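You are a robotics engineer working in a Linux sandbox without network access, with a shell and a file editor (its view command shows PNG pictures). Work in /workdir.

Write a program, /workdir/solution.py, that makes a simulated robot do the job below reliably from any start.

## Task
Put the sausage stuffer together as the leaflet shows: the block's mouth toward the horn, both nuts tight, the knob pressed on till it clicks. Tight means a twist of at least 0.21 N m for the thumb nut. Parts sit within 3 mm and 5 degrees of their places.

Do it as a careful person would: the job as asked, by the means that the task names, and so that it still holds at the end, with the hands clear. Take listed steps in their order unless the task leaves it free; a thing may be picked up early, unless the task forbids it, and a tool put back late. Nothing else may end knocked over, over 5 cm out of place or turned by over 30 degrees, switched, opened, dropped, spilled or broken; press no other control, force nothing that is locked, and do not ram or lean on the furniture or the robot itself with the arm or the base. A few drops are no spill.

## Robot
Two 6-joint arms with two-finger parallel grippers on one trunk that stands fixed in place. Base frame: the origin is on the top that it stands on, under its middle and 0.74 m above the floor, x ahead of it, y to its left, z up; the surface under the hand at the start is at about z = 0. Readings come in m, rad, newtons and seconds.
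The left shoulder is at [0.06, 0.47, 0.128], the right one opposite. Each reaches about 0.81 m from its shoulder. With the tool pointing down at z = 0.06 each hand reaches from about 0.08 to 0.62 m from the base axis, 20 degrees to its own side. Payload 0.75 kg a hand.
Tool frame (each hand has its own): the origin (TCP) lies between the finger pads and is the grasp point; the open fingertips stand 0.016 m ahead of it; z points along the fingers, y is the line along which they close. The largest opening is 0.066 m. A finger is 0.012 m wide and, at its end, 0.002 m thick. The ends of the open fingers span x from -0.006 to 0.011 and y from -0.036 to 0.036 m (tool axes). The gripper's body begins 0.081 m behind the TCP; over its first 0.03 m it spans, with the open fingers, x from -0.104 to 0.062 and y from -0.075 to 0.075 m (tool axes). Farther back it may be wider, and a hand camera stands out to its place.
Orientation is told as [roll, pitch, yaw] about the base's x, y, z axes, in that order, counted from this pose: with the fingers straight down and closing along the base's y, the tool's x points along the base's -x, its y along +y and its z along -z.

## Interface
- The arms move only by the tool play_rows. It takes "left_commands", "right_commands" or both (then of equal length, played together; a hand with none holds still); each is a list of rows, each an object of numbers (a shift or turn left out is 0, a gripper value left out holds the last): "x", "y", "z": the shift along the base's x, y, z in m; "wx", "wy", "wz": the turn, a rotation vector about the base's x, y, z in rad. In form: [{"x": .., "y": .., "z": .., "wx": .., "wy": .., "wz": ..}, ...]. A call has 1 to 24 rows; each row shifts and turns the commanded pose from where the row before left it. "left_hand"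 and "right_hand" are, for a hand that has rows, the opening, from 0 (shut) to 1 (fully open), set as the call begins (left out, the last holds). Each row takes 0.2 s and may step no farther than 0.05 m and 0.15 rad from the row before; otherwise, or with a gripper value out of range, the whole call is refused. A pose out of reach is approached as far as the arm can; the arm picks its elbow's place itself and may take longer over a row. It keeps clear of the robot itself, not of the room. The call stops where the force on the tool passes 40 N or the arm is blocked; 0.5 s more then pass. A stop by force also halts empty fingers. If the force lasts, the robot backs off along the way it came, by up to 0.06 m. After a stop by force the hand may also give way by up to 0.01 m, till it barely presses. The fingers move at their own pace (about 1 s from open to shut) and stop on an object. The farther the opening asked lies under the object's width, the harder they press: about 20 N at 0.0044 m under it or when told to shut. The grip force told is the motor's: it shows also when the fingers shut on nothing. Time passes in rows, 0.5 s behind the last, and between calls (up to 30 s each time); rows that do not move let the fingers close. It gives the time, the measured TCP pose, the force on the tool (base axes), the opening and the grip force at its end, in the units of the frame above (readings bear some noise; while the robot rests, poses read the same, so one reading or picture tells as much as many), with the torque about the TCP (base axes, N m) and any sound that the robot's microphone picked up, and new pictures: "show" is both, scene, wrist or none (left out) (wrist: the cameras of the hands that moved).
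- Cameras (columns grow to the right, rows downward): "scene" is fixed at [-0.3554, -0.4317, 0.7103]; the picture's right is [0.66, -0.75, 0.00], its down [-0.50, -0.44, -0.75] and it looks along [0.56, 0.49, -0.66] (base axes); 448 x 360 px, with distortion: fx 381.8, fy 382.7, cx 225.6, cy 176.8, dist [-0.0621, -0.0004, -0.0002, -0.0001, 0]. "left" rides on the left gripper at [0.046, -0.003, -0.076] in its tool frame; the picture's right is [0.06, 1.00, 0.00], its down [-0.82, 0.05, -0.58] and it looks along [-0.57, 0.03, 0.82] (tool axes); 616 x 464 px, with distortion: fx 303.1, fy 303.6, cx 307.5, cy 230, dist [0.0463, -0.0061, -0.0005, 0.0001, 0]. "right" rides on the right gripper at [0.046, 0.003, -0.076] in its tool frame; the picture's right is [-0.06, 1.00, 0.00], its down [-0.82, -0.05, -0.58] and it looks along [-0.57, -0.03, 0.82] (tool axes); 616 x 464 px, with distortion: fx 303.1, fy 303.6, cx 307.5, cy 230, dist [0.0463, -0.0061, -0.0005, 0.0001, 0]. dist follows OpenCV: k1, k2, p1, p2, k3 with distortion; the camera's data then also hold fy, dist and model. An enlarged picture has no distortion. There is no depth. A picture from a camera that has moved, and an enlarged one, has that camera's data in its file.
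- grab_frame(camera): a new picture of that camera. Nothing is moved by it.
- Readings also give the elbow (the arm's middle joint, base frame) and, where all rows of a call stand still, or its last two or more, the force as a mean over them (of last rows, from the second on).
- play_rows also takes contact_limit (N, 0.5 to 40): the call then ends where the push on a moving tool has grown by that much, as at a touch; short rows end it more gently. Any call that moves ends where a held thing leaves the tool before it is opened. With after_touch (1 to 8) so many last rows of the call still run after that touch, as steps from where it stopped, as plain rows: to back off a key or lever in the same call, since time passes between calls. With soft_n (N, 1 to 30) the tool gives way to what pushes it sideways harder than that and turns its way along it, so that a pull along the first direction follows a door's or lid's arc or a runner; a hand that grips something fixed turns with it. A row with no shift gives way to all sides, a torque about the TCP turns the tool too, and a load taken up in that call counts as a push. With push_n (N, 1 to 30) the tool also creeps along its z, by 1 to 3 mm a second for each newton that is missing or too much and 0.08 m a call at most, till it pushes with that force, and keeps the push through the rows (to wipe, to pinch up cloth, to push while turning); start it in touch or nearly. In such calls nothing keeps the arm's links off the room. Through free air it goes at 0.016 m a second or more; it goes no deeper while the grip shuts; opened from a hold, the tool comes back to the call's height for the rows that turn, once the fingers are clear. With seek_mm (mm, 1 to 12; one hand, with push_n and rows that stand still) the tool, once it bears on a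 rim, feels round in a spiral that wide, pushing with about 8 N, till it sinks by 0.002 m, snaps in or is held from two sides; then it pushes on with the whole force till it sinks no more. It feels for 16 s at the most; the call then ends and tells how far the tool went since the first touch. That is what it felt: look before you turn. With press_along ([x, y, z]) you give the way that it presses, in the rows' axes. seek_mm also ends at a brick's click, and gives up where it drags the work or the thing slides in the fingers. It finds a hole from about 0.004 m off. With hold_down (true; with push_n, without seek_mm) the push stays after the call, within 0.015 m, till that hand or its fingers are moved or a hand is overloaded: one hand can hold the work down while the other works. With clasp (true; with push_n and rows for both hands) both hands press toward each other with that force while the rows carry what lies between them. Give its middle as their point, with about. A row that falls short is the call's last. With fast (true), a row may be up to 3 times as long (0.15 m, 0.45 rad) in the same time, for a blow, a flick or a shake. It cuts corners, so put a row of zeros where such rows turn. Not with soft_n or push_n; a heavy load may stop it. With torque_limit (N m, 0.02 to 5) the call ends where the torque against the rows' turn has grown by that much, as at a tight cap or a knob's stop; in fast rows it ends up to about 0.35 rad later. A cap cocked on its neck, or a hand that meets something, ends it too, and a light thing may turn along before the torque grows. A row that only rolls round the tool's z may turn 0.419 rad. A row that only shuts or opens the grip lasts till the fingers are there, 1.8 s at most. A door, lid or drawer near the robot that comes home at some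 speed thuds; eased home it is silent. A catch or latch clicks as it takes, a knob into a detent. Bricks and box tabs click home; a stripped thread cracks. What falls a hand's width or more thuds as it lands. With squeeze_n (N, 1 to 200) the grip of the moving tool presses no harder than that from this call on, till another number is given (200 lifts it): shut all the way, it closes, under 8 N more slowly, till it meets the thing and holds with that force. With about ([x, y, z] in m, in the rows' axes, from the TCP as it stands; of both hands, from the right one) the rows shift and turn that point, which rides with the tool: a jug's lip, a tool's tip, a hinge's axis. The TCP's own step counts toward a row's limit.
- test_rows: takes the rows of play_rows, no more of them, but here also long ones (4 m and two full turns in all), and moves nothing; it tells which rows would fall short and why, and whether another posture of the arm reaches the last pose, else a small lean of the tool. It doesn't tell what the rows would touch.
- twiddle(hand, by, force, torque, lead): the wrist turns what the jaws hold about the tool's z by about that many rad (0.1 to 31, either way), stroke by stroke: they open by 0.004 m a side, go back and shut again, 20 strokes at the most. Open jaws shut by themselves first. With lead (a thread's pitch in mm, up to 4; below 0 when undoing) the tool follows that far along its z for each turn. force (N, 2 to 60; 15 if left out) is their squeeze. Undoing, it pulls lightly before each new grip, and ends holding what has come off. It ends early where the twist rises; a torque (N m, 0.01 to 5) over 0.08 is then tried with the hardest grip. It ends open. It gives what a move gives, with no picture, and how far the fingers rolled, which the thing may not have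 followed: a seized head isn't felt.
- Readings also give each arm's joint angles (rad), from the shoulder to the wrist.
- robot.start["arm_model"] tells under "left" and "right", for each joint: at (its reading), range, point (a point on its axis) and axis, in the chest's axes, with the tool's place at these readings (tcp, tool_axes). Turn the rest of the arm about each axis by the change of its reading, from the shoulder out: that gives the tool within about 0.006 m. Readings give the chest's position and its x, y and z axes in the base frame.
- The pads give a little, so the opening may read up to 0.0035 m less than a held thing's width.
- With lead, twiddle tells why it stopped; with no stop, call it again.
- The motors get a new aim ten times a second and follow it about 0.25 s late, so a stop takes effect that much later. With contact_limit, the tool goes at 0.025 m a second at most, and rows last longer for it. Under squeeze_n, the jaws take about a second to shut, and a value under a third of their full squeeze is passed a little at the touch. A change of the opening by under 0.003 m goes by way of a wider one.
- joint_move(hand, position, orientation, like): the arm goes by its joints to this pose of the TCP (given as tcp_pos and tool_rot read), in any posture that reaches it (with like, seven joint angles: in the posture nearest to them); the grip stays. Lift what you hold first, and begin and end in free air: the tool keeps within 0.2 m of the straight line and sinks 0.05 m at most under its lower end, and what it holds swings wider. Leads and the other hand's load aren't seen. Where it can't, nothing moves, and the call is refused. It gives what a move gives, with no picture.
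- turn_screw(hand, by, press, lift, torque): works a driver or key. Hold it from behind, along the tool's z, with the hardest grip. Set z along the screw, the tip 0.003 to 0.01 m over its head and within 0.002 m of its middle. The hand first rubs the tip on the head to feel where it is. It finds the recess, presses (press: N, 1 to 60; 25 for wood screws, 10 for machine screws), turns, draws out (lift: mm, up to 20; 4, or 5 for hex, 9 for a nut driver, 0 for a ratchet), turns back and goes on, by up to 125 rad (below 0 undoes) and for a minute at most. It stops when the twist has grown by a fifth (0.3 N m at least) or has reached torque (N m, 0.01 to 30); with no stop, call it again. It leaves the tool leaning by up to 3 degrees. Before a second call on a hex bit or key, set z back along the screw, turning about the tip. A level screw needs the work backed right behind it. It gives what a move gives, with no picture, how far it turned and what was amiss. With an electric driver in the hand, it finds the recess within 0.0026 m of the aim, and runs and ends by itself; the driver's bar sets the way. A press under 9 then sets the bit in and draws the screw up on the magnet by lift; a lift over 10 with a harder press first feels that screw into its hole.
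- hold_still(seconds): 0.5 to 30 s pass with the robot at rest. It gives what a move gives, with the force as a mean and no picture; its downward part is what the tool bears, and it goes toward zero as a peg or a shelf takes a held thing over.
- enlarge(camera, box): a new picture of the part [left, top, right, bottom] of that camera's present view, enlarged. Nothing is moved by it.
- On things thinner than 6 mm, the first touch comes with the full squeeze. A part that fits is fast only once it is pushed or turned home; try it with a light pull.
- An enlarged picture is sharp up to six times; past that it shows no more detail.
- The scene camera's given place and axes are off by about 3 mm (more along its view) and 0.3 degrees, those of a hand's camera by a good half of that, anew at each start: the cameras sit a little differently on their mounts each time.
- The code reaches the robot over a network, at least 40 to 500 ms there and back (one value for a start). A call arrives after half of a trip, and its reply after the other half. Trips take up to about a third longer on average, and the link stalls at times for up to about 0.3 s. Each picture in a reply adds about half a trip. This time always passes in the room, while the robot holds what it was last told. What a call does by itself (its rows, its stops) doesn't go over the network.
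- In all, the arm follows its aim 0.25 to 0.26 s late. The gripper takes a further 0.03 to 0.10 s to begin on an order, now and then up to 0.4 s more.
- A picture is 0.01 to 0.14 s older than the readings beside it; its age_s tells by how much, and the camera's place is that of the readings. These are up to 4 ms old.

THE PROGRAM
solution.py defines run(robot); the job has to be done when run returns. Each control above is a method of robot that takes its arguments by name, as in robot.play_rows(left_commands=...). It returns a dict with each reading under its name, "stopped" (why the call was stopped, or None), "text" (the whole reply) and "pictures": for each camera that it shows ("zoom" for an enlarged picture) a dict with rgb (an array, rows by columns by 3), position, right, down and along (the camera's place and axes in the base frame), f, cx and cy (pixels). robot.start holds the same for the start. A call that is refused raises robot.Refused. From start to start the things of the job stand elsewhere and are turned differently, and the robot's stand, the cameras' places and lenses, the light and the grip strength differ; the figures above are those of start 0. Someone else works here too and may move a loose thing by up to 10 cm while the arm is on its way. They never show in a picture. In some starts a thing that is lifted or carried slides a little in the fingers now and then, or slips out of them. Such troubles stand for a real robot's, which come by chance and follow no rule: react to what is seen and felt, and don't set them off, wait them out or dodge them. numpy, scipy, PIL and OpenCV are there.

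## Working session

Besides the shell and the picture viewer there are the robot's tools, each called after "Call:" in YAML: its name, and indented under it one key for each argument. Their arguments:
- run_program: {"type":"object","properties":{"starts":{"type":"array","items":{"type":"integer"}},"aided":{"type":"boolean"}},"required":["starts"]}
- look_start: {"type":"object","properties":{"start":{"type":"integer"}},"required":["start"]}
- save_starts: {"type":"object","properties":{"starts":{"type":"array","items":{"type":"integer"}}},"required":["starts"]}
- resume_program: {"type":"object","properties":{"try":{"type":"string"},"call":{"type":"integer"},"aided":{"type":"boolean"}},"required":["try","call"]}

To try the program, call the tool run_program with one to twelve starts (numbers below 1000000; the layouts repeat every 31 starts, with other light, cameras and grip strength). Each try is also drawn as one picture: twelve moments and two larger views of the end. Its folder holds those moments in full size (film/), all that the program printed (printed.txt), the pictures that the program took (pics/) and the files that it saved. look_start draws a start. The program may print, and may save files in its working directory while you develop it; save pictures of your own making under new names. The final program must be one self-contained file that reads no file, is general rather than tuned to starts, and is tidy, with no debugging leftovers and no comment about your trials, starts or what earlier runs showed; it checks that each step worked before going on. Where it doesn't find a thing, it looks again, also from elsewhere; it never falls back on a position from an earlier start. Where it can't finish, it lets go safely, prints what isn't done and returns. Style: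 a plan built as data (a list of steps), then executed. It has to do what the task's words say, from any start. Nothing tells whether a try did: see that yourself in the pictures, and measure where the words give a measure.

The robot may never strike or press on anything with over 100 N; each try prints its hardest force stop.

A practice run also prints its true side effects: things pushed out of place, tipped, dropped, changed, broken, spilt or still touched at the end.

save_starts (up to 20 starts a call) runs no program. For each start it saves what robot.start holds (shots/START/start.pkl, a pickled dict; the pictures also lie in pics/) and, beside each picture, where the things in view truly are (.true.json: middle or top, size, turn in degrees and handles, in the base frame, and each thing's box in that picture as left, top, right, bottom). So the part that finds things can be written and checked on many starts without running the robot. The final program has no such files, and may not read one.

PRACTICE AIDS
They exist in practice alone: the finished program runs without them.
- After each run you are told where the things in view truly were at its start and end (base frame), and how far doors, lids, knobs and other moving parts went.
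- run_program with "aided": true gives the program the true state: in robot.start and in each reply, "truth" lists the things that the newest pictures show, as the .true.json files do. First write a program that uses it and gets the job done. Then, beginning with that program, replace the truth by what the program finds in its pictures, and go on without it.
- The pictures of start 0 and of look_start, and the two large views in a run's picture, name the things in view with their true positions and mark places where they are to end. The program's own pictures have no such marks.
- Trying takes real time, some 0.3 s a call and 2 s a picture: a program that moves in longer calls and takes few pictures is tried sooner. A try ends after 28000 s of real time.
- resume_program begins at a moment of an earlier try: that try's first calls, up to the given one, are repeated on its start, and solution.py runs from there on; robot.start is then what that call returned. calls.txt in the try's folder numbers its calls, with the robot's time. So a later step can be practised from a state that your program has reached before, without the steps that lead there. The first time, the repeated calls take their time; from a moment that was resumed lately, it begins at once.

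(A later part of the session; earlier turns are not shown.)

```bash
cd /workdir; cat src/a_geometry.py src/b_shape.py src/c_parts.py
```

```text
import cv2
import numpy as np
from scipy.ndimage import gaussian_filter1d
from scipy.spatial import ConvexHull
from scipy.spatial.transform import Rotation

# ---------------------------------------------------------------------------------------------
# Poses (4 x 4 matrices; lengths are in mm throughout, angles in rad)
# ---------------------------------------------------------------------------------------------

DEG = np.pi / 180
X, Y, Z = np.eye(3)


def unit(v):
    return v / (np.linalg.norm(v, axis=-1, keepdims=True) + 1e-12)


def dot(a, b):
    return np.einsum('...i,...i->...', a, b)


def wrap(angle, period=2 * np.pi):
    return (angle + period / 2) % period - period / 2


def pose(position=(0, 0, 0), turn=(0, 0, 0)):
    T = np.eye(4)
    T[:3, :3] = cv2.Rodrigues(np.array(turn, float))[0]
    T[:3, 3] = position
    return T


def turned(axis, angle):
    return pose(turn=np.multiply(axis, angle))


def lifted(T, height):
    return pose(height * Z) @ T


def inverse(T):
    out = np.eye(4)
    out[:3, :3] = T[:3, :3].T
    out[:3, 3] = -T[:3, 3] @ T[:3, :3]
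    return out


def apply(T, points):
    return np.asarray(points, float) @ T[:3, :3].T + T[:3, 3]


def difference(A, B):
    """Shift and turn, in base axes, that take pose B to pose A."""
    return np.r_[A[:3, 3] - B[:3, 3], Rotation.from_matrix(A[:3, :3] @ B[:3, :3].T).as_rotvec()]


def moved(T, step):
    """Pose T after a shift and a turn about its own origin, both in base axes."""
    out = pose(turn=step[3:]) @ T
    out[:3, 3] = T[:3, 3] + step[:3]
    return out


def heading(T):
    return np.arctan2(T[1, 0], T[0, 0])


def lean(T):
    return np.arccos(np.clip(T[2, 2], -1, 1))


def twists(T):
    """Base-frame twists (columns) of small shifts along and turns about the axes of T."""
    R = T[:3, :3]
    return np.block([[R, np.cross(T[:3, 3], R.T).T], [np.zeros((3, 3)), R]])
from a_geometry import *
# ---------------------------------------------------------------------------------------------
# Shapes: sampled edges for matching, convex bodies for hiding and clearance
# ---------------------------------------------------------------------------------------------

ANY, RED, DARK, WHITE, BRASS, BROWN, LIGHT = range(7)

# Mix of log r, g, b that is higher on a material than on what lies around it.
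TONES = np.array([[0, 0, 0], [1, -1, 0], [-.9, 0, .2], [-.5, 0, 1], [0, 1, -1], [0, -.8, 0],
                  [.7, 0, 0]])


class Cylinder:
    """Upright cylinder; with a bore it is a tube."""

    def __init__(self, at, radius, low, high, bore=0.):
        self.at, self.radius, self.low, self.high, self.bore = np.array(at), radius, low, high, bore

    def crossed(self, eye, rays, slack):
        """Which of the segments from eye to eye + ray pass deeper than slack through the body."""
        rise = np.where(np.abs(rays[:, 2]) < 1e-6, 1e-6, rays[:, 2])
        ends = (np.array([[self.low + slack], [self.high - slack]]) - eye[2]) / rise
        offset, flat = eye[:2] - self.at, rays[:, :2]
        length = dot(flat, flat) + 1e-9
        middle = -(flat @ offset) / length
        miss = offset @ offset - middle ** 2 * length
        outer = np.sqrt(np.maximum((self.radius - slack) ** 2 - miss, 0) / length)
        first = np.maximum(np.maximum(ends.min(0), middle - outer), 0)
        last = np.minimum(np.minimum(ends.max(0), middle + outer), 1)
        if not self.bore:
            return first < last
        inner = np.sqrt(np.maximum((self.bore + slack) ** 2 - miss, 0) / length)
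        return (first < last) & ((first < middle - inner) | (last > middle + inner))

    def distance(self, points):
        r = np.linalg.norm(points[:, :2] - self.at, axis=1)
        side = np.maximum(r - self.radius, self.bore - r) if self.bore else r - self.radius
        end = np.maximum(self.low - points[:, 2], points[:, 2] - self.high)
        return np.where((side > 0) & (end > 0), np.hypot(side, end), np.maximum(side, end))


class Hull:
    """Convex hull of some corner points."""

    def __init__(self, corners):
        self.corners = np.array(corners, float)
        planes = np.unique(ConvexHull(self.corners).equations.round(5), axis=0)
        self.normals, self.offsets = planes[:, :3], planes[:, 3]

    def crossed(self, eye, rays, slack):
        slope = rays @ self.normals.T + 1e-9
        cut = -(self.normals @ eye + self.offsets + slack) / slope
        first = np.where(slope < 0, cut, 0).max(1)
        last = np.where(slope > 0, cut, 1).min(1)
        return np.maximum(first, 0) < np.minimum(last, 1)

    def distance(self, points):
        return (points @ self.normals.T + self.offsets).max(1)


def box(x, y, z):
    return Hull([(a, b, c) for a in x for b in y for c in z])


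class Shape:
    """A rigid body. Each edge sample has a point, a tangent, the normals of its two faces, a
    rounding radius, its length, a tone, and whether it also shows when both faces are seen."""
    SPACING = 1.37

    def __init__(self, symmetry=0.):
        self.samples = np.zeros((0, 16))
        self.bodies = []
        self.symmetry = symmetry

    def edge(self, points, tangent, first, second, length, tone, rounding=0., crease=False):
        rows = np.zeros((len(points), 16))
        for i, column in enumerate((points, tangent, first, second)):
            rows[:, 3 * i:3 * i + 3] = column
        rows[:, 12], rows[:, 13], rows[:, 14], rows[:, 15] = rounding, length, tone, crease
        self.samples = np.vstack([self.samples, rows])

    def fractions(self, length):
        count = int(length / self.SPACING) + 1
        return (np.arange(count) + .5) / count, length / count

    def line(self, start, end, first, second, tone, **how):
        start, span = np.array(start, float), np.subtract(end, start)
        along, length = self.fractions(np.linalg.norm(span))
        self.edge(start + along[:, None] * span, unit(span), first, second, length, tone, **how)

    def ring(self, at, radius, z, first, second, tone, arc=(0, 2 * np.pi), **how):
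        """A level circle or arc; the faces' normals are given as (outward, upward)."""
        outside = radius + how.get('rounding', 0)
        along, length = self.fractions(outside * abs(arc[1] - arc[0]))
        angle = arc[0] + along * (arc[1] - arc[0])
        out = np.c_[np.cos(angle), np.sin(angle), 0 * angle]
        normals = [unit(n[0] * out + n[1] * Z) for n in (first, second)]
        self.edge(np.r_[at, z] + radius * out, np.cross(Z, out), *normals, length, tone, **how)

    def flanks(self, at, start, end, tone):
        """The two outlines of an upright cylinder or slim cone between two (radius, z)."""
        along, length = self.fractions(end[1] - start[1])
        radius, z = (np.array(start) + along[:, None] * np.subtract(end, start)).T
        for way in (Z, -Z):
            self.edge(np.r_[at, 0] + z[:, None] * Z, way, 0, 0, length, tone, rounding=radius)

    def drum(self, radius, low, high, tone, at=(0, 0), bore=0., foot=True, crease=False):
        self.flanks(at, (radius, low), (radius, high), tone)
        self.ring(at, radius, high, (0, 1), (1, 0), tone, crease=crease)
        if foot:
            self.ring(at, radius, low, (0, -1), (1, 0), tone)
        self.bodies.append(Cylinder(at, radius, low, high, bore))

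    def pin(self, radius, low, high, bevel, at=(0, 0)):
        """A steel rod with a bevelled tip."""
        self.flanks(at, (radius, low), (radius, high - bevel), ANY)
        self.ring(at, radius, high - bevel, (1, 1), (1, 0), ANY)
        self.ring(at, radius - bevel, high, (0, 1), (1, 1), ANY)
        self.bodies.append(Cylinder(at, radius, low, high - bevel))

    def hole(self, radius, z, tone=LIGHT, at=(0, 0)):
        self.ring(at, radius, z, (0, 1), (-1, 0), tone, crease=True)

    def brick(self, x, y, z, tone, rounding=0., crease=False, foot=True):
        """An axis-parallel box between the given bounds."""
        bounds = np.array([x, y, z], float) + [rounding, -rounding]
        for i, j, k in ((0, 1, 2), (1, 0, 2), (2, 0, 1)):
            for a, b in ((0, 0), (0, 1), (1, 0), (1, 1)):
                if foot or k != 2 or b:
                    ends = np.zeros((2, 3))
                    ends[:, i], ends[:, j], ends[:, k] = bounds[i], bounds[j, a], bounds[k, b]
                    self.line(*ends, (2 * a - 1) * np.eye(3)[j], (2 * b - 1) * np.eye(3)[k], tone,
                              rounding=rounding, crease=crease)
        self.bodies.append(box(x, y, z))

    def include(self, other, T):
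        """Take over the edges of another shape, placed at T."""
        rows = other.samples.copy()
        rows[:, :12] = (rows[:, :12].reshape(-1, 3) @ T[:3, :3].T).reshape(-1, 12)
        rows[:, :3] += T[:3, 3]
        self.samples = np.vstack([self.samples, rows])

    def outline(self, eye, chosen=None):
        """Index, point, outward direction and tone of the samples that face an eye point."""
        rows = self.samples if chosen is None else self.samples[chosen]
        core, tangent, first, second = (rows[:, i:i + 3] for i in (0, 3, 6, 9))
        rounding = rows[:, 12]
        sight = eye - core
        sight -= dot(sight, tangent)[:, None] * tangent
        facing = (dot(first, sight) > rounding).astype(int) + (dot(second, sight) > rounding)
        ratio = (rounding / (np.linalg.norm(sight, axis=1) + 1e-9))[:, None]
        smooth = ~first.any(1)
        side = np.cross(tangent, unit(sight))
        side[dot(side, first + second) < 0] *= -1
        outward = side * np.sqrt(np.maximum(1 - ratio ** 2, 0)) + unit(sight) * ratio
        shown = (smooth & (ratio[:, 0] < .8)) | (facing == 1) | ((facing == 2) & (rows[:, 15] > 0))
        index = np.flatnonzero(shown | (chosen is not None))
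        tone = np.where((facing == 2) & (rows[:, 14] != LIGHT), ANY, rows[:, 14]).astype(int)
        inward = (facing == 2) & (dot(outward, second - dot(second, first)[:, None] * first) < 0)
        outward[inward] *= -1
        return index, (core + rounding[:, None] * outward)[index], outward[index], tone[index]

    def hides(self, eye, points, slack):
        hidden = np.zeros(len(points), bool)
        for body in self.bodies:
            hidden |= body.crossed(eye, points - eye, slack)
        return hidden

    def distance(self, points):
        return np.min([body.distance(points) for body in self.bodies], axis=0)
from b_shape import *
# ---------------------------------------------------------------------------------------------
# The kit and the robot. The base's frame lies under its pocket, x along the posts, horn to -y
# ---------------------------------------------------------------------------------------------

POST = 64.
POST_TOP = 199.
AXIS = (0, 0)


def base_shape():
    shape = Shape(2 * np.pi)
    fillet = 3.5
    corners = [(73, 43, 12, 0, 1), (-73, 43, 12, 1, 2), (-73, -28, 12, 2, 3), (-32, -46, -6, 1, 0),
               (-16, -82, 10, 2, 3), (16, -82, 10, 3, 4), (32, -46, -6, 2, 1), (73, -28, 12, 3, 4)]
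    for z, up in ((16 - fillet, 1), (fillet + .6, -1)):
        for (x, y, radius, begin, end), following in zip(corners, corners[1:] + corners[:1]):
            arc = np.array([begin, end]) * np.pi / 2
            shape.ring((x, y), abs(radius - fillet), z, (0, up), (np.sign(radius), 0), RED, arc,
                       rounding=fillet)
            out = np.sign(radius) * np.array([np.cos(arc[1]), np.sin(arc[1]), 0])
            shape.line([x, y, z] + (radius - fillet) * out,
                       [*following[:2], z] + (following[2] - fillet) * out, up * Z, out, RED,
                       rounding=fillet)
    shape.bodies += [box((-81, 81), (-36, 51), (0, 15)), box((-23, 23), (-89, 0), (0, 15))]
    for side in (-1, 1):
        at = (side * POST, 0)
        shape.flanks(at, (9, 35), (9, 109), ANY)
        shape.ring(at, 9, 109, (0, 1), (1, 0), ANY, crease=True)
        shape.bodies.append(Cylinder(at, 9, 16, 109))
        shape.pin(4, 109, 197.8, 1.3, at)
        for front, back, half in ((-37, -29, 18), (-86, -78, 16.5)):
            x = side * half
            shape.line((x, front, 16), (x, front, 43), -Y, side * X, ANY)
            shape.line((x, back, 16), (x, back, 43), Y, side * X, ANY)
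            shape.line((x, front, 43), (x, back, 43), Z, side * X, ANY, crease=True)
            shape.bodies.append(box((x, x - 7 * side), (front, back), (16, 43)))
    return shape


def block_shape():
    shape = Shape(2 * np.pi)
    shape.brick((-23, 23), (-23, 23), (0, 33.7), WHITE, rounding=2)
    shape.bodies = [box((-22.2, 22.2), (-22.2, 22.2), (1, 33)), Cylinder(AXIS, 12, 33, 41)]
    shape.hole(8.9, 41.8)
    mouth = Shape()
    mouth.ring(AXIS, 9.4, 0, (0, 1), (-.01, 1), LIGHT, crease=True)
    shape.include(mouth, pose((0, -23, 18), X * np.pi / 2))
    return shape


def horn_shape():
    """The frame lies in the middle of the flange's face; the tube points to -y."""
    upright = Shape()
    upright.drum(13.4, 0, 4.1, ANY, crease=True)
    profile = [(9.5, 4.1), (9.5, 20), (8, 45), (8, 85)]
    for start, end in zip(profile, profile[1:]):
        upright.flanks(AXIS, start, end, ANY)
    upright.ring(AXIS, 8, 85, (0, 1), (1, 0), ANY, crease=True)
    shape = Shape(2 * np.pi)
    shape.include(upright, turned(X, np.pi / 2))
    for piece in ([(13.4, 0), (13.4, 4.1)], profile[:3], profile[2:]):
        shape.bodies.append(Hull([(radius * np.cos(angle), -y, radius * np.sin(angle))
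                                  for radius, y in piece for angle in np.arange(12) * 30 * DEG]))
    return shape


def barrel_shape():
    shape = Shape()
    shape.drum(38.15, .5, 99.4, ANY, bore=35.8, crease=True)
    shape.hole(36.1, 99.4, ANY)
    shape.hole(14.95, 3.5, ANY)
    shape.bodies.append(Cylinder(AXIS, 37, .5, 3.5, bore=15))
    return shape


def plunger_shape():
    shape = Shape()
    shape.drum(34.25, 0, 19.8, WHITE, foot=False)
    for z, way in ((7.4, .01), (12.3, -.01)):
        shape.ring(AXIS, 34.25, z, (1, 0), (1, way), ANY, crease=True)
    shape.pin(6, 19.8, 175, 1.8)
    return shape


def lid_shape():
    shape = Shape()
    shape.drum(38.3, 5.8, 9.5, DARK, bore=6.5)
    shape.drum(15.6, 9.5, 25.4, ANY, bore=6.5, foot=False, crease=True)
    shape.hole(6.85, 25.4)
    return shape


def sleeve_shape():
    shape = Shape()
    shape.drum(8.85, .3, 60.5, DARK)
    shape.hole(4.55, 60.5)
    return shape


def bar_shape():
    shape = Shape(np.pi)
    shape.brick((-79.8, 79.8), (-16.8, 16.8), (.3, 11.9), RED)
    for x, radius in ((-POST, 4.9), (0, 10.65), (POST, 4.9)):
        shape.hole(radius, 11.9, ANY, (x, 0))
    return shape


def bush_shape():
    shape = Shape()
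    shape.drum(14.9, 11, 21.9, ANY, crease=True)
    shape.drum(9.9, 0, 11, ANY, foot=False)
    shape.hole(6.6, 21.9, ANY)
    return shape


def nut_shape():
    shape = Shape()
    shape.drum(15.7, 5, 17.7, DARK)
    shape.bodies.append(Cylinder(AXIS, 8, 0, 5))
    shape.hole(4.5, 17.7)
    return shape


def knob_shape():
    shape = Shape()
    shape.flanks(AXIS, (16, 1), (16, 17), BROWN)
    shape.flanks(AXIS, (21.85, 22.5), (21.85, 32), BROWN)
    shape.ring(AXIS, 16, .5, (0, -1), (1, 0), BROWN)
    shape.ring(AXIS, 21.85, 22.5, (.7, -1), (1, 0), BROWN)
    shape.ring(AXIS, 17.85, 32, (.5, 1), (1, 0), BROWN, rounding=4)
    shape.bodies += [Cylinder(AXIS, 16, .5, 38), Cylinder(AXIS, 21.6, 22.5, 32)]
    return shape


def leaflet_shape():
    sheet, slope = Shape(), turned(X, -30 * DEG)
    sheet.brick((-210, 210), (0, 2), (0, 305), WHITE)
    shape = Shape(2 * np.pi)
    shape.include(sheet, slope)
    shape.bodies.append(Hull(apply(slope, sheet.bodies[0].corners)))
    return shape


def trunk_shape():
    shape = Shape()
    shape.bodies = [Cylinder(AXIS, 46, 0, 45), Cylinder(AXIS, 38, 45, 85),
                    Hull([(x + 24 * np.cos(angle), 24 * np.sin(angle), z)
                          for x, z in ((3, 60), (-170, 620)) for angle in np.arange(8) * 45 * DEG])]
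    shape.bodies += [Cylinder((60, y), radius, 0, top)
                     for y in (-470, 470) for radius, top in ((105, 12), (70, 150))]
    return shape


def finger_shape(side):
    """One finger in tool axes, with the inner face of its tip at y = 0."""
    shape, flip = Shape(), np.array([1, side, 1])
    shape.line(flip * (-2, .17, 14), flip * (-23.13, 5.95, -45), -side * Y, -X, DARK)
    shape.line(flip * (-1, -.13, 16), flip * (6, -.13, 16), -side * Y, Z, DARK)
    shape.line(flip * (8.73, 4.3, 14), flip * (16.36, 18.19, -22), unit(X + .25 * Z), side * Y, DARK)
    sections = (((-2, 8), (0, 3), 16), ((-14, 17), (3.7, 18), -22), ((-23, 24), (5.5, 24), -46),
                ((-23, 24), (5.5, 25), -70))
    shape.bodies = [Hull([flip * (x, y, z) for xs, ys, z in sections for x in xs for y in ys]),
                    Hull([flip * (21 + 9.5 * np.cos(angle), y, 9.5 * np.sin(angle) - 40)
                          for y in (5, 24) for angle in np.arange(8) * 45 * DEG])]
    return shape


def palm_shape():
    """Rail, motor, wrist, bracket and camera of a gripper, in tool axes."""
    shape = Shape()
    shape.bodies = [box((-17, 21), (-75, 75), (-98, -68)), box((-31, 35), (-30, 30), (-100, -90)),
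                    box((-28, 28), (-22, 22), (-150, -98)), box((-30, 30), (-30, 30), (-225, -150)),
                    box((-104, -58), (-24, 24), (-148, -100)), box((-60, -28), (-15, 15), (-142, -118)),
                    box((20, 62), (-10, 10), (-93, -72))]
    return shape


SHAPES = dict(base=base_shape(), block=block_shape(), horn=horn_shape(), barrel=barrel_shape(),
              plunger=plunger_shape(), lid=lid_shape(), sleeve=sleeve_shape(), bar=bar_shape(),
              bush=bush_shape(), nut=nut_shape(), knob=knob_shape(), leaflet=leaflet_shape())
TRUNK, PALM = trunk_shape(), palm_shape()
FINGERS = {side: finger_shape(side) for side in (-1, 1)}
LIMB = Shape()
LIMB.bodies.append(Cylinder(AXIS, 32, -10, 310))
```

```bash
cd /workdir; cat src/d_picture.py src/e_chain.py
```

```text
from b_shape import *
# ---------------------------------------------------------------------------------------------
# Pictures
# ---------------------------------------------------------------------------------------------


class Picture:
    """A camera picture with its lens model and the measurements made in it."""

    def __init__(self, camera, data):
        self.camera = camera
        self.rgb = data['rgb'].astype(np.float32)
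        self.size = np.array(self.rgb.shape[1::-1])
        self.focal = np.array([data['f'], data.get('fy', data['f'])])
        self.centre = np.array([data['cx'], data['cy']])
        self.bend = np.array(data.get('dist', [0, 0]))[:2]
        axes = np.array([data['right'], data['down'], data['along']]).T
        self.told = pose(1000 * np.array(data['position']), Rotation.from_matrix(axes).as_rotvec())
        self.floor = .2 * float(np.percentile(self.rgb[::4, ::4], 75))
        self.fields = {}

    def project(self, points):
        """Pixels of points given in the camera's frame."""
        flat = points[..., :2] / np.maximum(points[..., 2:], 5)
        square = np.minimum(dot(flat, flat), 3)[..., None]
        return self.centre + self.focal * flat * (1 + square * (self.bend[0] + square * self.bend[1]))

    def inside(self, pixels, margin=3):
        return np.all((pixels > margin) & (pixels < self.size - 1 - margin), axis=-1)

    def colours(self, pixels):
        return cv2.remap(self.rgb, pixels.astype(np.float32), None, cv2.INTER_LINEAR,
                         borderMode=cv2.BORDER_REPLICATE)

    def field(self, tone, blur):
        """Blurred edge directions as complex numbers; for ANY with doubled angle."""
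        if (tone, blur) not in self.fields:
            log = np.log(cv2.GaussianBlur(self.rgb, (0, 0), 1.) + self.floor)
            slope = (cv2.Sobel(log, -1, 1, 0) + 1j * cv2.Sobel(log, -1, 0, 1)) / 8
            if tone == ANY:
                field = (slope ** 2).sum(2) / ((np.abs(slope) ** 2).sum(2) + .04 ** 2)
            else:
                slope = -slope @ TONES[tone]
                field = slope * np.abs(slope) / (np.abs(slope) ** 2 + .025 ** 2)
            parts = cv2.GaussianBlur(np.dstack([field.real, field.imag]).astype(np.float32), (0, 0), blur)
            self.fields[tone, blur] = (parts * np.float32(np.hypot(1, blur / 2))).view(np.complex64)[..., 0]
        return self.fields[tone, blur]

    def agreement(self, pixels, normals, tones, blur):
        """How well the picture's edges agree with outline samples (last axis), about -1 to 1."""
        col, row = np.moveaxis(np.clip(pixels + .5, 0, self.size - 1).astype(int), -1, 0)
        way = normals[..., 0] - 1j * normals[..., 1]
        score = np.zeros(col.shape, np.float32)
        for tone in np.unique(tones):
            own = tones == tone
            seen = self.field(tone, blur)[row[..., own], col[..., own]]
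            score[..., own] = (seen * way[..., own] ** (2 if tone == ANY else 1)).real
        return np.minimum(score, 1) * self.inside(pixels)

    def edges(self, pixels, normals, tones, reach, count=4):
        """Offsets and strengths of the best edges within reach along each sample's normal."""
        half = int(np.ceil(reach.max())) + 3
        steps = np.arange(-half, half + 1)
        line = pixels[:, None] + steps[:, None] * normals[:, None]
        across = (normals[:, ::-1] * [1, -1])[:, None]
        profile = np.mean([self.colours(line + s * across) for s in (-1.5, -.5, .5, 1.5)], axis=0)
        slope = -gaussian_filter1d(profile, .9, axis=1, order=1)
        level = gaussian_filter1d(profile, 1.5, axis=1) + self.floor
        mix = TONES[tones][:, None] / level

        def response(shift):
            """Edge response next to each place, judged by the colours at that place."""
            near = np.roll(slope, -shift, axis=1)
            plain = np.linalg.norm(near / level, axis=2) * .6
            return np.where(tones[:, None] == ANY, plain, np.maximum(dot(near, mix), .15 * plain))

        before, here, after = response(-1), response(0), response(1)
        peak = (here > before) & (here >= after) & (np.abs(steps) <= reach[:, None] + .5)
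        strength = np.where(peak, here ** 2 / (here ** 2 + .035 ** 2), 0)
        offset = steps + np.clip(.5 * (after - before) / (2 * here - before - after + 1e-9), -1, 1)
        rank = strength * np.exp(-.5 * (steps / reach[:, None]) ** 2)
        best = np.argsort(-rank, axis=1)[:, :count]
        return np.take_along_axis(offset, best, 1), np.take_along_axis(strength, best, 1)
from a_geometry import *
# ---------------------------------------------------------------------------------------------
# Arm kinematics
# ---------------------------------------------------------------------------------------------

DOWN = np.diag([-1., 1, -1, 1])
JOINTS = [0, 1, 3, 4, 5, 6]


def read_pose(reading, hand):
    turn = Rotation.from_euler('xyz', reading[hand + '_tool_rot']).as_rotvec()
    return pose(1000 * np.array(reading[hand + '_tcp_pos']), turn) @ DOWN


class Chain:
    """The six joints of one arm, as the robot describes them."""

    def __init__(self, start, hand):
        model = start['arm_model'][hand]
        chest = 1000 * np.array(start['chest position'])
        self.rest = np.array(model['at'])[JOINTS]
        self.limits = np.array(model['range'])[JOINTS]
        self.points = 1000 * np.array(model['point'])[JOINTS] + chest
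        self.axes = unit(np.array(model['axis'])[JOINTS])
        self.tool = pose(1000 * np.array(model['tcp']) + chest,
                         Rotation.from_matrix(np.array(model['tool_axes']).T).as_rotvec())

    def links(self, q):
        """Tool pose, and each joint's point and axis, at the joint angles q."""
        T, points, axes = np.eye(4), np.zeros((6, 3)), np.zeros((6, 3))
        for i, angle in enumerate(q - self.rest):
            points[i], axes[i] = apply(T, self.points[i]), T[:3, :3] @ self.axes[i]
            step = turned(self.axes[i], angle)
            step[:3, 3] = self.points[i] - step[:3, :3] @ self.points[i]
            T = T @ step
        return T @ self.tool, points, axes

    def forward(self, q):
        return self.links(q)[0]

    def jacobian(self, q, about=None):
        """Shift of a point (by default the TCP) and turn of the tool for each joint."""
        T, points, axes = self.links(q)
        return np.hstack([np.cross(axes, (T[:3, 3] if about is None else about) - points), axes]).T

    def solve(self, T, q, forward=None):
        """Joint angles near q that reach pose T, and by how many mm they miss it."""
        scale = np.array([1, 1, 1, 200, 200, 200])
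        for _ in range(40):
            error = scale * difference(T, (forward or self.forward)(q))
            if np.linalg.norm(error) < .01:
                break
            J = scale[:, None] * self.jacobian(q)
            step = np.linalg.solve(J.T @ J + 9 * np.eye(6), J.T @ error)
            q = q + step * min(1, .4 / np.abs(step).max())
        return q, np.linalg.norm(error)
```

```bash
cd /workdir; cat src/f_world.py
```

```text
from c_parts import *
from d_picture import *
from e_chain import *
# ---------------------------------------------------------------------------------------------
# What is known: one Kalman filter over the cameras, the arms' errors and the things' poses
# ---------------------------------------------------------------------------------------------

HANDS = ('left', 'right')


def spread(flat, up, tilt, yaw):
    """Standard deviations of a pose, from mm and degrees."""
    return np.array([flat, flat, up, tilt * DEG, tilt * DEG, yaw * DEG])


def small_pose(values):
    return pose(values[:3], values[3:])


class Thing:
    def __init__(self, name):
        self.name, self.kind = name, name.split()[0]
        self.shape = SHAPES[self.kind]
        self.parent, self.anchor = None, np.eye(4)


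class Outline:
    """The visible edge samples of some bodies in one picture, as parallel arrays."""

    def __init__(self, **columns):
        self.__dict__ = columns

    def __getitem__(self, which):
        return Outline(**{key: column[which] for key, column in vars(self).items()})

    def thinned(self, count):
        """At most count samples, evenly spread over the outline's length in the picture."""
        total = np.cumsum(self.weight)
        return self[np.unique(np.searchsorted(total, (np.arange(count) + .5) / count * total[-1]))]


class World:
    ARM_ERRORS = dict(offset=[.05, .03, .03, .07, .05, .06], gain=[.005] * 6,
                      sag=[0, .002, .004, .002, .004, 0], foot=spread(5, 4, .5, .5),
                      mount=spread(1.5, 1.8, .17, .17), play=[.0004, .0004, .0005, .001, .001, .0015])

    def __init__(self, start):
        self.x, self.P, self.slots, self.things = np.zeros(0), np.zeros((0, 0)), {}, {}
        self.reset('scene', np.array([4, 4, 8, .006, .006, .006]))
        self.chains = {hand: Chain(start, hand) for hand in HANDS}
        self.scene = Picture('scene', start['pictures']['scene']).told
        self.mounts, self.q, self.width, self.seen_at = {}, {}, {}, {}
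        for hand in HANDS:
            self.mounts[hand] = (inverse(read_pose(start, hand))
                                 @ Picture(hand, start['pictures'][hand]).told)
            for key, sigma in self.ARM_ERRORS.items():
                self.reset((hand, key), np.array(sigma))
        self.note(start)

    # The state

    def reset(self, key, sigma):
        if key not in self.slots:
            self.slots[key] = slice(len(self.x), len(self.x) + 6)
            self.x, self.P = np.pad(self.x, (0, 6)), np.pad(self.P, (0, 6))
        self.fade(key, 0, sigma)

    def fade(self, key, kept, sigma):
        slot = self.slots[key]
        self.x[slot] *= kept
        self.P[slot] *= kept
        self.P[:, slot] *= kept
        self.P[slot, slot] += np.diag(np.square(sigma))

    def value(self, *key):
        return self.x[self.slots[key if len(key) > 1 else key[0]]]

    def put(self, name, T, sigma, parent=None):
        """Say where a thing is, how surely, and what it moves with: a hand, a thing or nothing."""
        thing = self.things.setdefault(name, Thing(name))
        thing.parent, thing.anchor = parent, inverse(self.pose(parent)) @ T
        self.reset(name, np.zeros(6))
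        self.loosen(name, sigma)

    def loosen(self, name, sigma):
        self.fade(name, 1, sigma * [1, 1, 1, 1, 1, self.things[name].shape.symmetry > 0])

    def note(self, reading):
        for hand in HANDS:
            angles = np.array(reading[hand + '_joint angles'])[JOINTS]
            self.q[hand] = self.chains[hand].solve(read_pose(reading, hand), angles)[0]
            self.width[hand] = 1000 * reading[hand + '_grip_width']

    # True poses, and how they vary with the state

    def load(self, hand, q):
        """Rough torque of the arm's weight on each joint, in N m."""
        T, points, axes = self.chains[hand].links(q)
        masses = ((1, .8, (points[1] + 2 * points[2]) / 3), (2, .75, .4 * points[2] + .6 * points[4]),
                  (5, .8, apply(T, (-10, 0, -105))))
        return sum(.00981 * mass * (np.arange(6) <= link) * np.cross(at - points, axes)[:, 2]
                   for link, mass, at in masses)

    def true_angles(self, hand, q):
        return (q + self.value(hand, 'offset') + self.value(hand, 'play')
                + self.value(hand, 'gain') * q + self.value(hand, 'sag') * self.load(hand, q))

    def tool(self, hand, q):
        return (small_pose(self.value(hand, 'foot'))
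                @ self.chains[hand].forward(self.true_angles(hand, q)))

    def angles_for(self, hand, T, near):
        """The readings of the joints that truly bring the tool to T, and the miss in mm."""
        target = inverse(small_pose(self.value(hand, 'foot'))) @ T
        true, miss = self.chains[hand].solve(target, self.true_angles(hand, near))
        q = true - self.value(hand, 'offset')
        return q + true - self.true_angles(hand, q), miss

    def pose(self, name):
        if name is None:
            return np.eye(4)
        if name in HANDS:
            return self.tool(name, self.q[name])
        thing = self.things[name]
        return self.pose(thing.parent) @ thing.anchor @ small_pose(self.value(name))

    def sway(self, name):
        """The base-frame twist of a hand or thing for a change of each state."""
        J = np.zeros((6, len(self.x)))
        if name in HANDS:
            q = self.q[name]
            joints = self.chains[name].jacobian(self.true_angles(name, q), np.zeros(3))
            for key, factor in (('offset', 1), ('play', 1), ('gain', q), ('sag', self.load(name, q))):
                J[:, self.slots[name, key]] = joints * factor
            J[:, self.slots[name, 'foot']] = np.eye(6)
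        elif name is not None:
            J = self.sway(self.things[name].parent)
            J[:, self.slots[name]] = twists(self.pose(name))
        return J

    def mount(self, hand):
        return self.mounts[hand] @ small_pose(self.value(hand, 'mount'))

    def camera(self, camera):
        if camera in HANDS:
            return self.pose(camera) @ self.mount(camera)
        return self.scene @ small_pose(self.value('scene'))

    def camera_sway(self, camera):
        J = self.sway(camera if camera in HANDS else None)
        J[:, self.slots[(camera, 'mount') if camera in HANDS else 'scene']] = twists(self.camera(camera))
        return J

    # What a camera should see

    def fingers(self, hand):
        T = self.pose(hand)
        return [(hand, FINGERS[side], T @ pose(side * self.width[hand] / 2 * Y)) for side in (-1, 1)]

    def limbs(self, hand):
        _, points, _ = self.chains[hand].links(self.true_angles(hand, self.q[hand]))
        out = [(hand, PALM, self.pose(hand))]
        for start, end in ((points[1], points[2]), (points[2], points[4])):
            way = unit(end - start)
            out.append((hand, LIMB, pose(start, unit(np.cross(Z, way)) * np.arccos(way[2]))))
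        return out

    def bodies(self, names=None):
        return [(name, self.things[name].shape, self.pose(name))
                for name in (self.things if names is None else names)]

    def screens(self, camera):
        """The parts of the robot that may hide things from a camera."""
        out = [(None, TRUNK, np.eye(4))]
        for hand in HANDS:
            out += self.fingers(hand) + (self.limbs(hand) if hand != camera else [])
        return out

    def outline(self, picture, bodies, screens, clip=True):
        C = self.camera(picture.camera)
        eye, pieces = C[:3, 3], []
        for name, shape, T in bodies:
            index, points, outward, tone = shape.outline(apply(inverse(T), eye))
            pieces.append((np.full(len(index), name, object), apply(T, points), outward @ T[:3, :3].T,
                           shape.samples[index, 3:6] @ T[:3, :3].T, shape.samples[index, 13], tone))
        owner, point, outward, tangent, length, tone = map(np.concatenate, zip(*pieces))
        local = apply(inverse(C), point)
        pixel = picture.project(local)
        along, out = (10 * (picture.project(local + .1 * way @ C[:3, :3]) - pixel)
                      for way in (tangent, outward))
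        normal = unit(along[:, ::-1] * [1, -1])
        normal *= np.sign(dot(normal, out))[:, None]
        seen = Outline(owner=owner, point=point, local=local, pixel=pixel, normal=normal, tone=tone,
                       weight=np.minimum(1, np.linalg.norm(along, axis=1) * length / 4))
        if clip:
            seen = seen[picture.inside(pixel, 5) & (local[:, 2] > 20)]
        for name, shape, T in screens:
            own = seen.owner == name
            slack = np.where(own, 4, -2) if name in (None, *HANDS) else np.where(own, .25, -.6)
            seen = seen[~shape.hides(apply(inverse(T), eye), apply(inverse(T), seen.point), slack)]
        return seen

    def slopes(self, picture, seen):
        """How far each sample moves along its normal in the picture for a change of each state."""
        pull = np.stack([100 * dot(picture.project(seen.local + .01 * axis) - seen.pixel, seen.normal)
                         for axis in np.eye(3)], axis=1) @ self.camera(picture.camera)[:3, :3].T
        lever = np.hstack([pull, np.cross(seen.point, pull)])
        H = -lever @ self.camera_sway(picture.camera)
        for name in set(seen.owner):
            H[seen.owner == name] += lever[seen.owner == name] @ self.sway(name)
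        return H

    # Learning from a picture

    def admit(self, picture):
        """Take a hand's joint angles from its picture; its play renews as it travels."""
        hand = picture.camera
        if hand in HANDS:
            q = self.chains[hand].solve(picture.told @ inverse(self.mounts[hand]), self.q[hand])[0]
            kept = .9 * np.exp(-np.linalg.norm(q - self.seen_at.get(hand, q)) / .5)
            self.fade((hand, 'play'), kept, np.sqrt(1 - kept ** 2) * np.array(self.ARM_ERRORS['play']))
            self.q[hand] = self.seen_at[hand] = q

    def correct(self, prior, H, residual, weight):
        """One Gauss-Newton step from the prior state; gives the covariance that goes with it."""
        information = H.T @ (H * weight[:, None])
        after = np.linalg.solve(np.eye(len(prior)) + self.P @ information, self.P)
        self.x = prior + after @ (H.T @ (weight * (residual + H @ (self.x - prior))))
        return (after + after.T) / 2

    def align(self, picture, names, reach=None):
        """Fit the state to the edges of the named things. Gives the covariance after the fit and,
        for each thing, the share of its outline that lies on edges and that outline's size."""
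        prior, after = self.x.copy(), self.P
        hand = picture.camera
        empty = hand in HANDS and self.width[hand] > 25 and not self.held(hand)
        for shrink in (1, .8, .6, .4, .25, .15, .1, 0):
            bodies = self.bodies(names) + (self.fingers(hand) if empty else [])
            seen = self.outline(picture, bodies, self.screens(hand) + self.bodies())
            if len(seen.owner) == 0:
                return after, {}
            H = self.slopes(picture, seen)
            noise = np.hypot(.6, .2 * picture.focal[0] / seen.local[:, 2])
            doubt = np.minimum(3 * np.sqrt(np.abs(dot(H @ self.P, H))), reach or 24)
            span = np.maximum(shrink * doubt, 3 * noise)
            offsets, strengths = picture.edges(seen.pixel, seen.normal, seen.tone, span)
            best = np.argmax(strengths * np.exp(-1.4 * (offsets / span[:, None]) ** 2), axis=1)
            offset, strength = (a[np.arange(len(best)), best] for a in (offsets, strengths))
            trust = seen.weight * strength / (1 + (offset / (.4 * span)) ** 2) ** 2
            after = self.correct(prior, H, offset, trust / (.6 * span) ** 2)
        hit = seen.weight * np.minimum(1, 2 * strength) * np.exp(-.5 * (offset / (1.3 * noise)) ** 4)
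        sizes = {name: seen.weight[seen.owner == name].sum() for name in set(seen.owner) & set(names)}
        return after, {name: (hit[seen.owner == name].sum() / size, size) for name, size in sizes.items()}

    def observe(self, picture, reach=None):
        """Learn from a picture, leaving out the things that it does not show where they are expected."""
        prior = self.x.copy()
        names = [name for name in self.things if name != 'leaflet']
        after, fits = self.align(picture, names, reach)
        good = [name for name in names if name in fits and fits[name][0] > .4]
        if len(good) < len(fits):
            self.x = prior
            if not good:
                return fits
            after, again = self.align(picture, good, reach)
            fits.update(again)
        self.P = after
        return fits

    def held(self, hand):
        return next((name for name, thing in self.things.items() if thing.parent == hand), None)

    def orient(self, picture, names):
        """Find a hand camera's pose from known things when it may be many degrees off."""
        rng = np.random.default_rng(0)
        C = self.camera(picture.camera)
        J = np.linalg.solve(twists(pose(C[:3, 3])), self.camera_sway(picture.camera))
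        root = np.linalg.cholesky(J @ self.P @ J.T + np.diag(spread(3, 3, .1, .5) ** 2))
        best = np.zeros((1, 6))
        for blur, scale, count, keep in ((12, 1.1, 12000, 60), (7, .25, 6000, 30), (4, .1, 4000, 10),
                                         (2, .04, 2000, 5), (1.5, .015, 1500, 1)):
            seen = self.outline(picture, self.bodies(names), self.bodies(names))
            if len(seen.owner) == 0:
                return 0.
            seen = seen.thinned(200)
            draws = best[rng.integers(len(best), size=count)] + scale * rng.normal(size=(count, 6))
            draws[:len(best)] = best
            steps = draws @ root.T
            axes = Rotation.from_rotvec(steps[:, 3:]).as_matrix() @ C[:3, :3]
            pixels = picture.project((seen.point - (C[:3, 3] + steps[:, None, :3])) @ axes)
            score = picture.agreement(pixels, seen.normal, seen.tone, blur).mean(1)
            score -= .003 * dot(draws, draws)
            best = draws[np.argsort(-score)[:keep]]
        target, prior = moved(C, root @ best[0]), self.x.copy()
        for _ in range(4):
            C = self.camera(picture.camera)
            J = np.linalg.solve(twists(pose(C[:3, 3])), self.camera_sway(picture.camera))
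            self.correct(prior, J, difference(target, C), spread(.1, .1, .02, .02) ** -2)
        return score.max()
```

```bash
cd /workdir; cat src/g_search.py dev/t1.py dev/explib.py
```

```text
from f_world import *
# ---------------------------------------------------------------------------------------------
# Finding things whose place is unknown
# ---------------------------------------------------------------------------------------------


def circle(radius, z, count=8):
    return [(radius * np.cos(a), radius * np.sin(a), z) for a in np.arange(count) * 2 * np.pi / count]


# For each kind: the height of its frame as laid out, its paint, and points on top that show it.
LOOKS = dict(
    base=(0, 'red', [(x, y, 16) for x in (-75, -40, 40, 75) for y in (-28, 42)] + [(0, -55, 16), (0, -70, 16)]),
    block=(10, 'white', [(x, y, 34) for x in (-18, 0, 18) for y in (-18, 18)]),
    horn=(27, 'steel', [(x, y, 7) for x in (-3, 3) for y in (-12, -32, -52, -75)]),
    barrel=(10, 'steel', circle(22, 99)),
    plunger=(10, 'white', circle(26, 20)),
    lid=(10, 'black', circle(30, 10) + circle(11, 25, 4)),
    sleeve=(10, 'black', circle(6.5, 60, 4) + [(0, 0, z) for z in (10, 25, 40)]),
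    bar=(18, 'red', [(x, y, 12) for x in (-72, -45, -20, 20, 45, 72) for y in (-10, 10)]),
    bush=(10, 'brass', circle(11, 22)),
    nut=(10, 'black', circle(11, 18)),
    knob=(10, 'brown', circle(15, 37) + [(0, 0, 41)]),
    leaflet=(0, 'white', [(x, .5 * s, .866 * s) for x in (-203, 203) for s in (20, 150, 280)]
             + [(x, 3, 5) for x in (-100, 0, 100)]))


def paint_map(picture, paint):
    """How much each pixel looks like a paint, 0 to 1, judged against the wood of the table."""
    log = np.log(cv2.GaussianBlur(picture.rgb, (0, 0), 1.2) + 4)
    bright, red, yellow = log[..., 0], log[..., 0] - log[..., 1], log[..., 1] - log[..., 2]
    lit = bright > np.median(bright) - .2
    wood = lit & (yellow > np.percentile(yellow[lit], 60))
    bright, red, yellow = (a - np.median(a[wood]) for a in (bright, red, yellow))
    margins = dict(red=[(red - .7 * yellow - .2) / .1],
                   white=[(-red - yellow - .2) / .1, (bright + .35) / .1],
                   steel=[(-red - yellow - .15) / .1],
                   black=[(-bright - .3) / .15, (-red - yellow - .05) / .1],
                   brass=[(yellow - .1) / .1],
                   brown=[(-bright - .05) / .1, (red + .12) / .06, (.5 - red + yellow) / .1])[paint]
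    return np.clip(.5 + .5 * np.min(margins, axis=0), 0, 1)


def free_view(world, picture):
    """Which pixels the robot itself does not hide."""
    C, step = world.camera(picture.camera), 4
    col, row = np.meshgrid(*(np.arange(step / 2, size, step) for size in picture.size))
    flat = (np.c_[col.ravel(), row.ravel()] - picture.centre) / picture.focal
    flat /= 1 + picture.bend[0] * dot(flat, flat)[:, None]
    far = apply(C, 1500 * np.c_[flat, np.ones(len(flat))])
    hidden = np.zeros(len(far), bool)
    for _, shape, T in world.screens(picture.camera):
        hidden |= shape.hides(apply(inverse(T), C[:3, 3]), apply(inverse(T), far), -1.5)
    return cv2.resize(hidden.reshape(col.shape).astype(np.uint8), tuple(picture.size)) == 0


def candidates(world, picture, kind, centre, extent, rest=None, count=6):
    """The best-matching poses of a kind of thing resting within extent of centre, with scores."""
    shape, (height, paint, spots) = SHAPES[kind], LOOKS[kind]
    turning = shape.symmetry if rest is None else 2 * np.pi
    rest = pose(height * Z) if rest is None else rest
    C = world.camera(picture.camera)
    to_camera, free, painted = inverse(C), free_view(world, picture), paint_map(picture, paint)
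    middle = apply(rest, shape.samples[:, :3]).mean(0) * [1, 1, 0]
    rest = pose(-middle) @ rest
    radius = np.linalg.norm(apply(rest, shape.samples[:, :3])[:, :2], axis=1).max()
    pixel_size = np.linalg.norm(C[:3, 3] - [*centre[:2], 40]) / picture.focal[0]

    def at(place):
        return pose((place[0], place[1], 0), place[2] * Z) @ rest

    def lookup(image, pixels):
        col, row = np.moveaxis(np.clip(pixels + .5, 0, picture.size - 1).astype(int), -1, 0)
        return image[row, col] * picture.inside(pixels)

    def colour(T, shifts):
        pixels = picture.project(apply(to_camera, apply(T, spots) + shifts[:, None]))
        shown = lookup(free, pixels)
        return (lookup(painted, pixels) * shown).sum(1) / np.maximum(shown.sum(1), .7 * len(spots))

    def scores(place, shifts, blur, samples):
        T = at(place)
        body = [(kind, shape, T)]
        seen = world.outline(picture, body, body, clip=False).thinned(samples)
        pixels = picture.project(apply(to_camera, seen.point + shifts[:, None]))
        shown = lookup(free, pixels)
        edges = (picture.agreement(pixels, seen.normal, seen.tone, blur) * shown).sum(1)
        edges /= np.maximum(shown.sum(1), .7 * shown.shape[1])
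        return edges * (.4 + .6 * colour(T, shifts))

    def grid(step, half):
        x, y = np.meshgrid(*[np.arange(-half, half + 1) * step] * 2)
        return np.c_[x.ravel(), y.ravel(), np.zeros(x.size)]

    blur = float(np.clip(round(radius / pixel_size / 12), 2, 8))
    step = 1.3 * blur * pixel_size
    turn_step = 1.5 * step / radius
    tile, found = grid(step, 10), []
    for yaw in np.arange(0, turning or 1e-9, turn_step):
        for corner in grid(21 * step, int(extent / (21 * step) + .5)):
            place = np.r_[centre[:2], yaw] + corner
            shifts = tile[colour(at(place), tile) > .45]
            if len(shifts):
                score = scores(place, shifts, blur, 60)
                found += [(score[i], place + shifts[i]) for i in np.argsort(-score)[:12]]
    found.sort(key=lambda item: -item[0])
    picked = []
    for _, place in found:
        if len(picked) < count and all(np.linalg.norm((place - other)[:2]) > 3 * step or
                                       abs(wrap(place[2] - other[2], turning or 1)) > .6 for other in picked):
            picked.append(place)
    results = []
    for place in picked:
        for fine, sharp in ((.5, blur), (.25, max(1., blur / 2)), (.12, max(1., blur / 4))):
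            shifts = grid(fine * step, 3)
            turns = np.arange(-2, 3) * fine * turn_step if turning else [0]
            score = np.array([scores(place + turn * Z, shifts, sharp, 150) for turn in turns])
            i, j = np.unravel_index(score.argmax(), score.shape)
            place = place + turns[i] * Z + shifts[j]
        results.append((float(score.max()), at(place)))
    return sorted(results, key=lambda item: -item[0])
import sys; sys.path[:0]=['/workdir/src','/workdir/dev']
from g_search import *
from ba import truth_things
import pickle,json,time
np.set_printoptions(linewidth=200,suppress=True,precision=1)
for s in range(20):
    d=pickle.load(open(f'/workdir/shots/{s}/start.pkl','rb')); w=World(d); pic=Picture('scene',d['pictures']['scene'])
    tr=json.load(open(f'/workdir/shots/{s}/pics/000_scene.true.json'))['things']; T=dict(truth_things(tr))
    o=[o for o in tr if 'leaflet' in o['name']][0]; T['leaflet']=pose(np.r_[o['centre'][:2],0]*1000,Z*o['yaw']*DEG)@pose((0,-96.5,0))
    for k,c,e in(('base',(200,0),200),('leaflet',(330,0),200)):
        t=time.time(); r=candidates(w,pic,k,np.array(c),e)
        print(s,k,[round(a,2) for a,_ in r[:3]],difference(r[0][1],T[k])[[0,1,5]]*[1,1,57.3] if r else None,round(time.time()-t,1),end=' | ')
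    print()
import numpy as np, cv2, pickle, time
from scipy.spatial.transform import Rotation as Rot
R0=np.diag([-1.,1,-1])
def rpy2R(rpy): return Rot.from_euler('xyz',rpy).as_matrix()@R0
def rv(v): return Rot.from_rotvec(v).as_matrix()
def toolR(yaw,tilt=0,roll=0):
    # yaw about base z from the default pose; tilt>0 swings fingers toward camera side (tool +x)
    return rv([0,0,np.radians(yaw)])@R0@rv([0,np.radians(tilt),0])@rv([0,0,np.radians(roll)])
class X:
    def __init__(s,robot):
        s.r=robot; s.last=robot.start; s.log=[('start',{},robot.start,None)]
        s.cmd={h:(np.array(robot.start[h+'_tcp_pos']),rpy2R(robot.start[h+'_tool_rot'])) for h in('left','right')}
    def call(s,name,**k):
        t=time.time()
        r=getattr(s.r,name)(**k)
        r['real']=time.time()-t
        if 'left_tcp_pos' in r: s.last=r
        s.log.append((name,k,r,{h:(a.copy(),b.copy()) for h,(a,b) in s.cmd.items()}))
        return r
    def go(s,h,p,R=None,step=0.03,**k):
        p0,Ra=s.cmd[h]; p=np.array(p,float)
        if R is None: R=Ra
        w=Rot.from_matrix(R@Ra.T).as_rotvec(); d=p-p0
        n=max(1,int(np.ceil(max(np.linalg.norm(d)/step,np.linalg.norm(w)/0.14))))
        row=dict(zip(('x','y','z','wx','wy','wz'),map(float,np.r_[d,w]/n)))
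        s.cmd[h]=(p,R)
        while n>0:
            m=min(n,24); n-=m
            r=s.call('play_rows',**{h+'_commands':[row]*m},**k)
            if r['stopped']: print('STOP',r['stopped']); break
        return r
    def pic(s,c): return s.call('grab_frame',camera=c)['pictures'][c]
    def zoom(s,c,box): return s.call('enlarge',camera=c,box=[int(b) for b in box])['pictures']['zoom']
    def zoom_at(s,c,cam,P,half):
        d=np.array(P)-cam['position']; z=d@cam['along']
        u=cam['cx']+cam['f']*(d@cam['right'])/z; v=cam['cy']+cam['f']*(d@cam['down'])/z
        r=half*cam['f']/z; H,W=cam['rgb'].shape[:2]
        return s.zoom(c,[max(0,u-r*W/H),max(0,v-r),min(W,u+r*W/H),min(H,v+r)])
    def save(s): pickle.dump(s.log,open('log.pkl','wb'))
```

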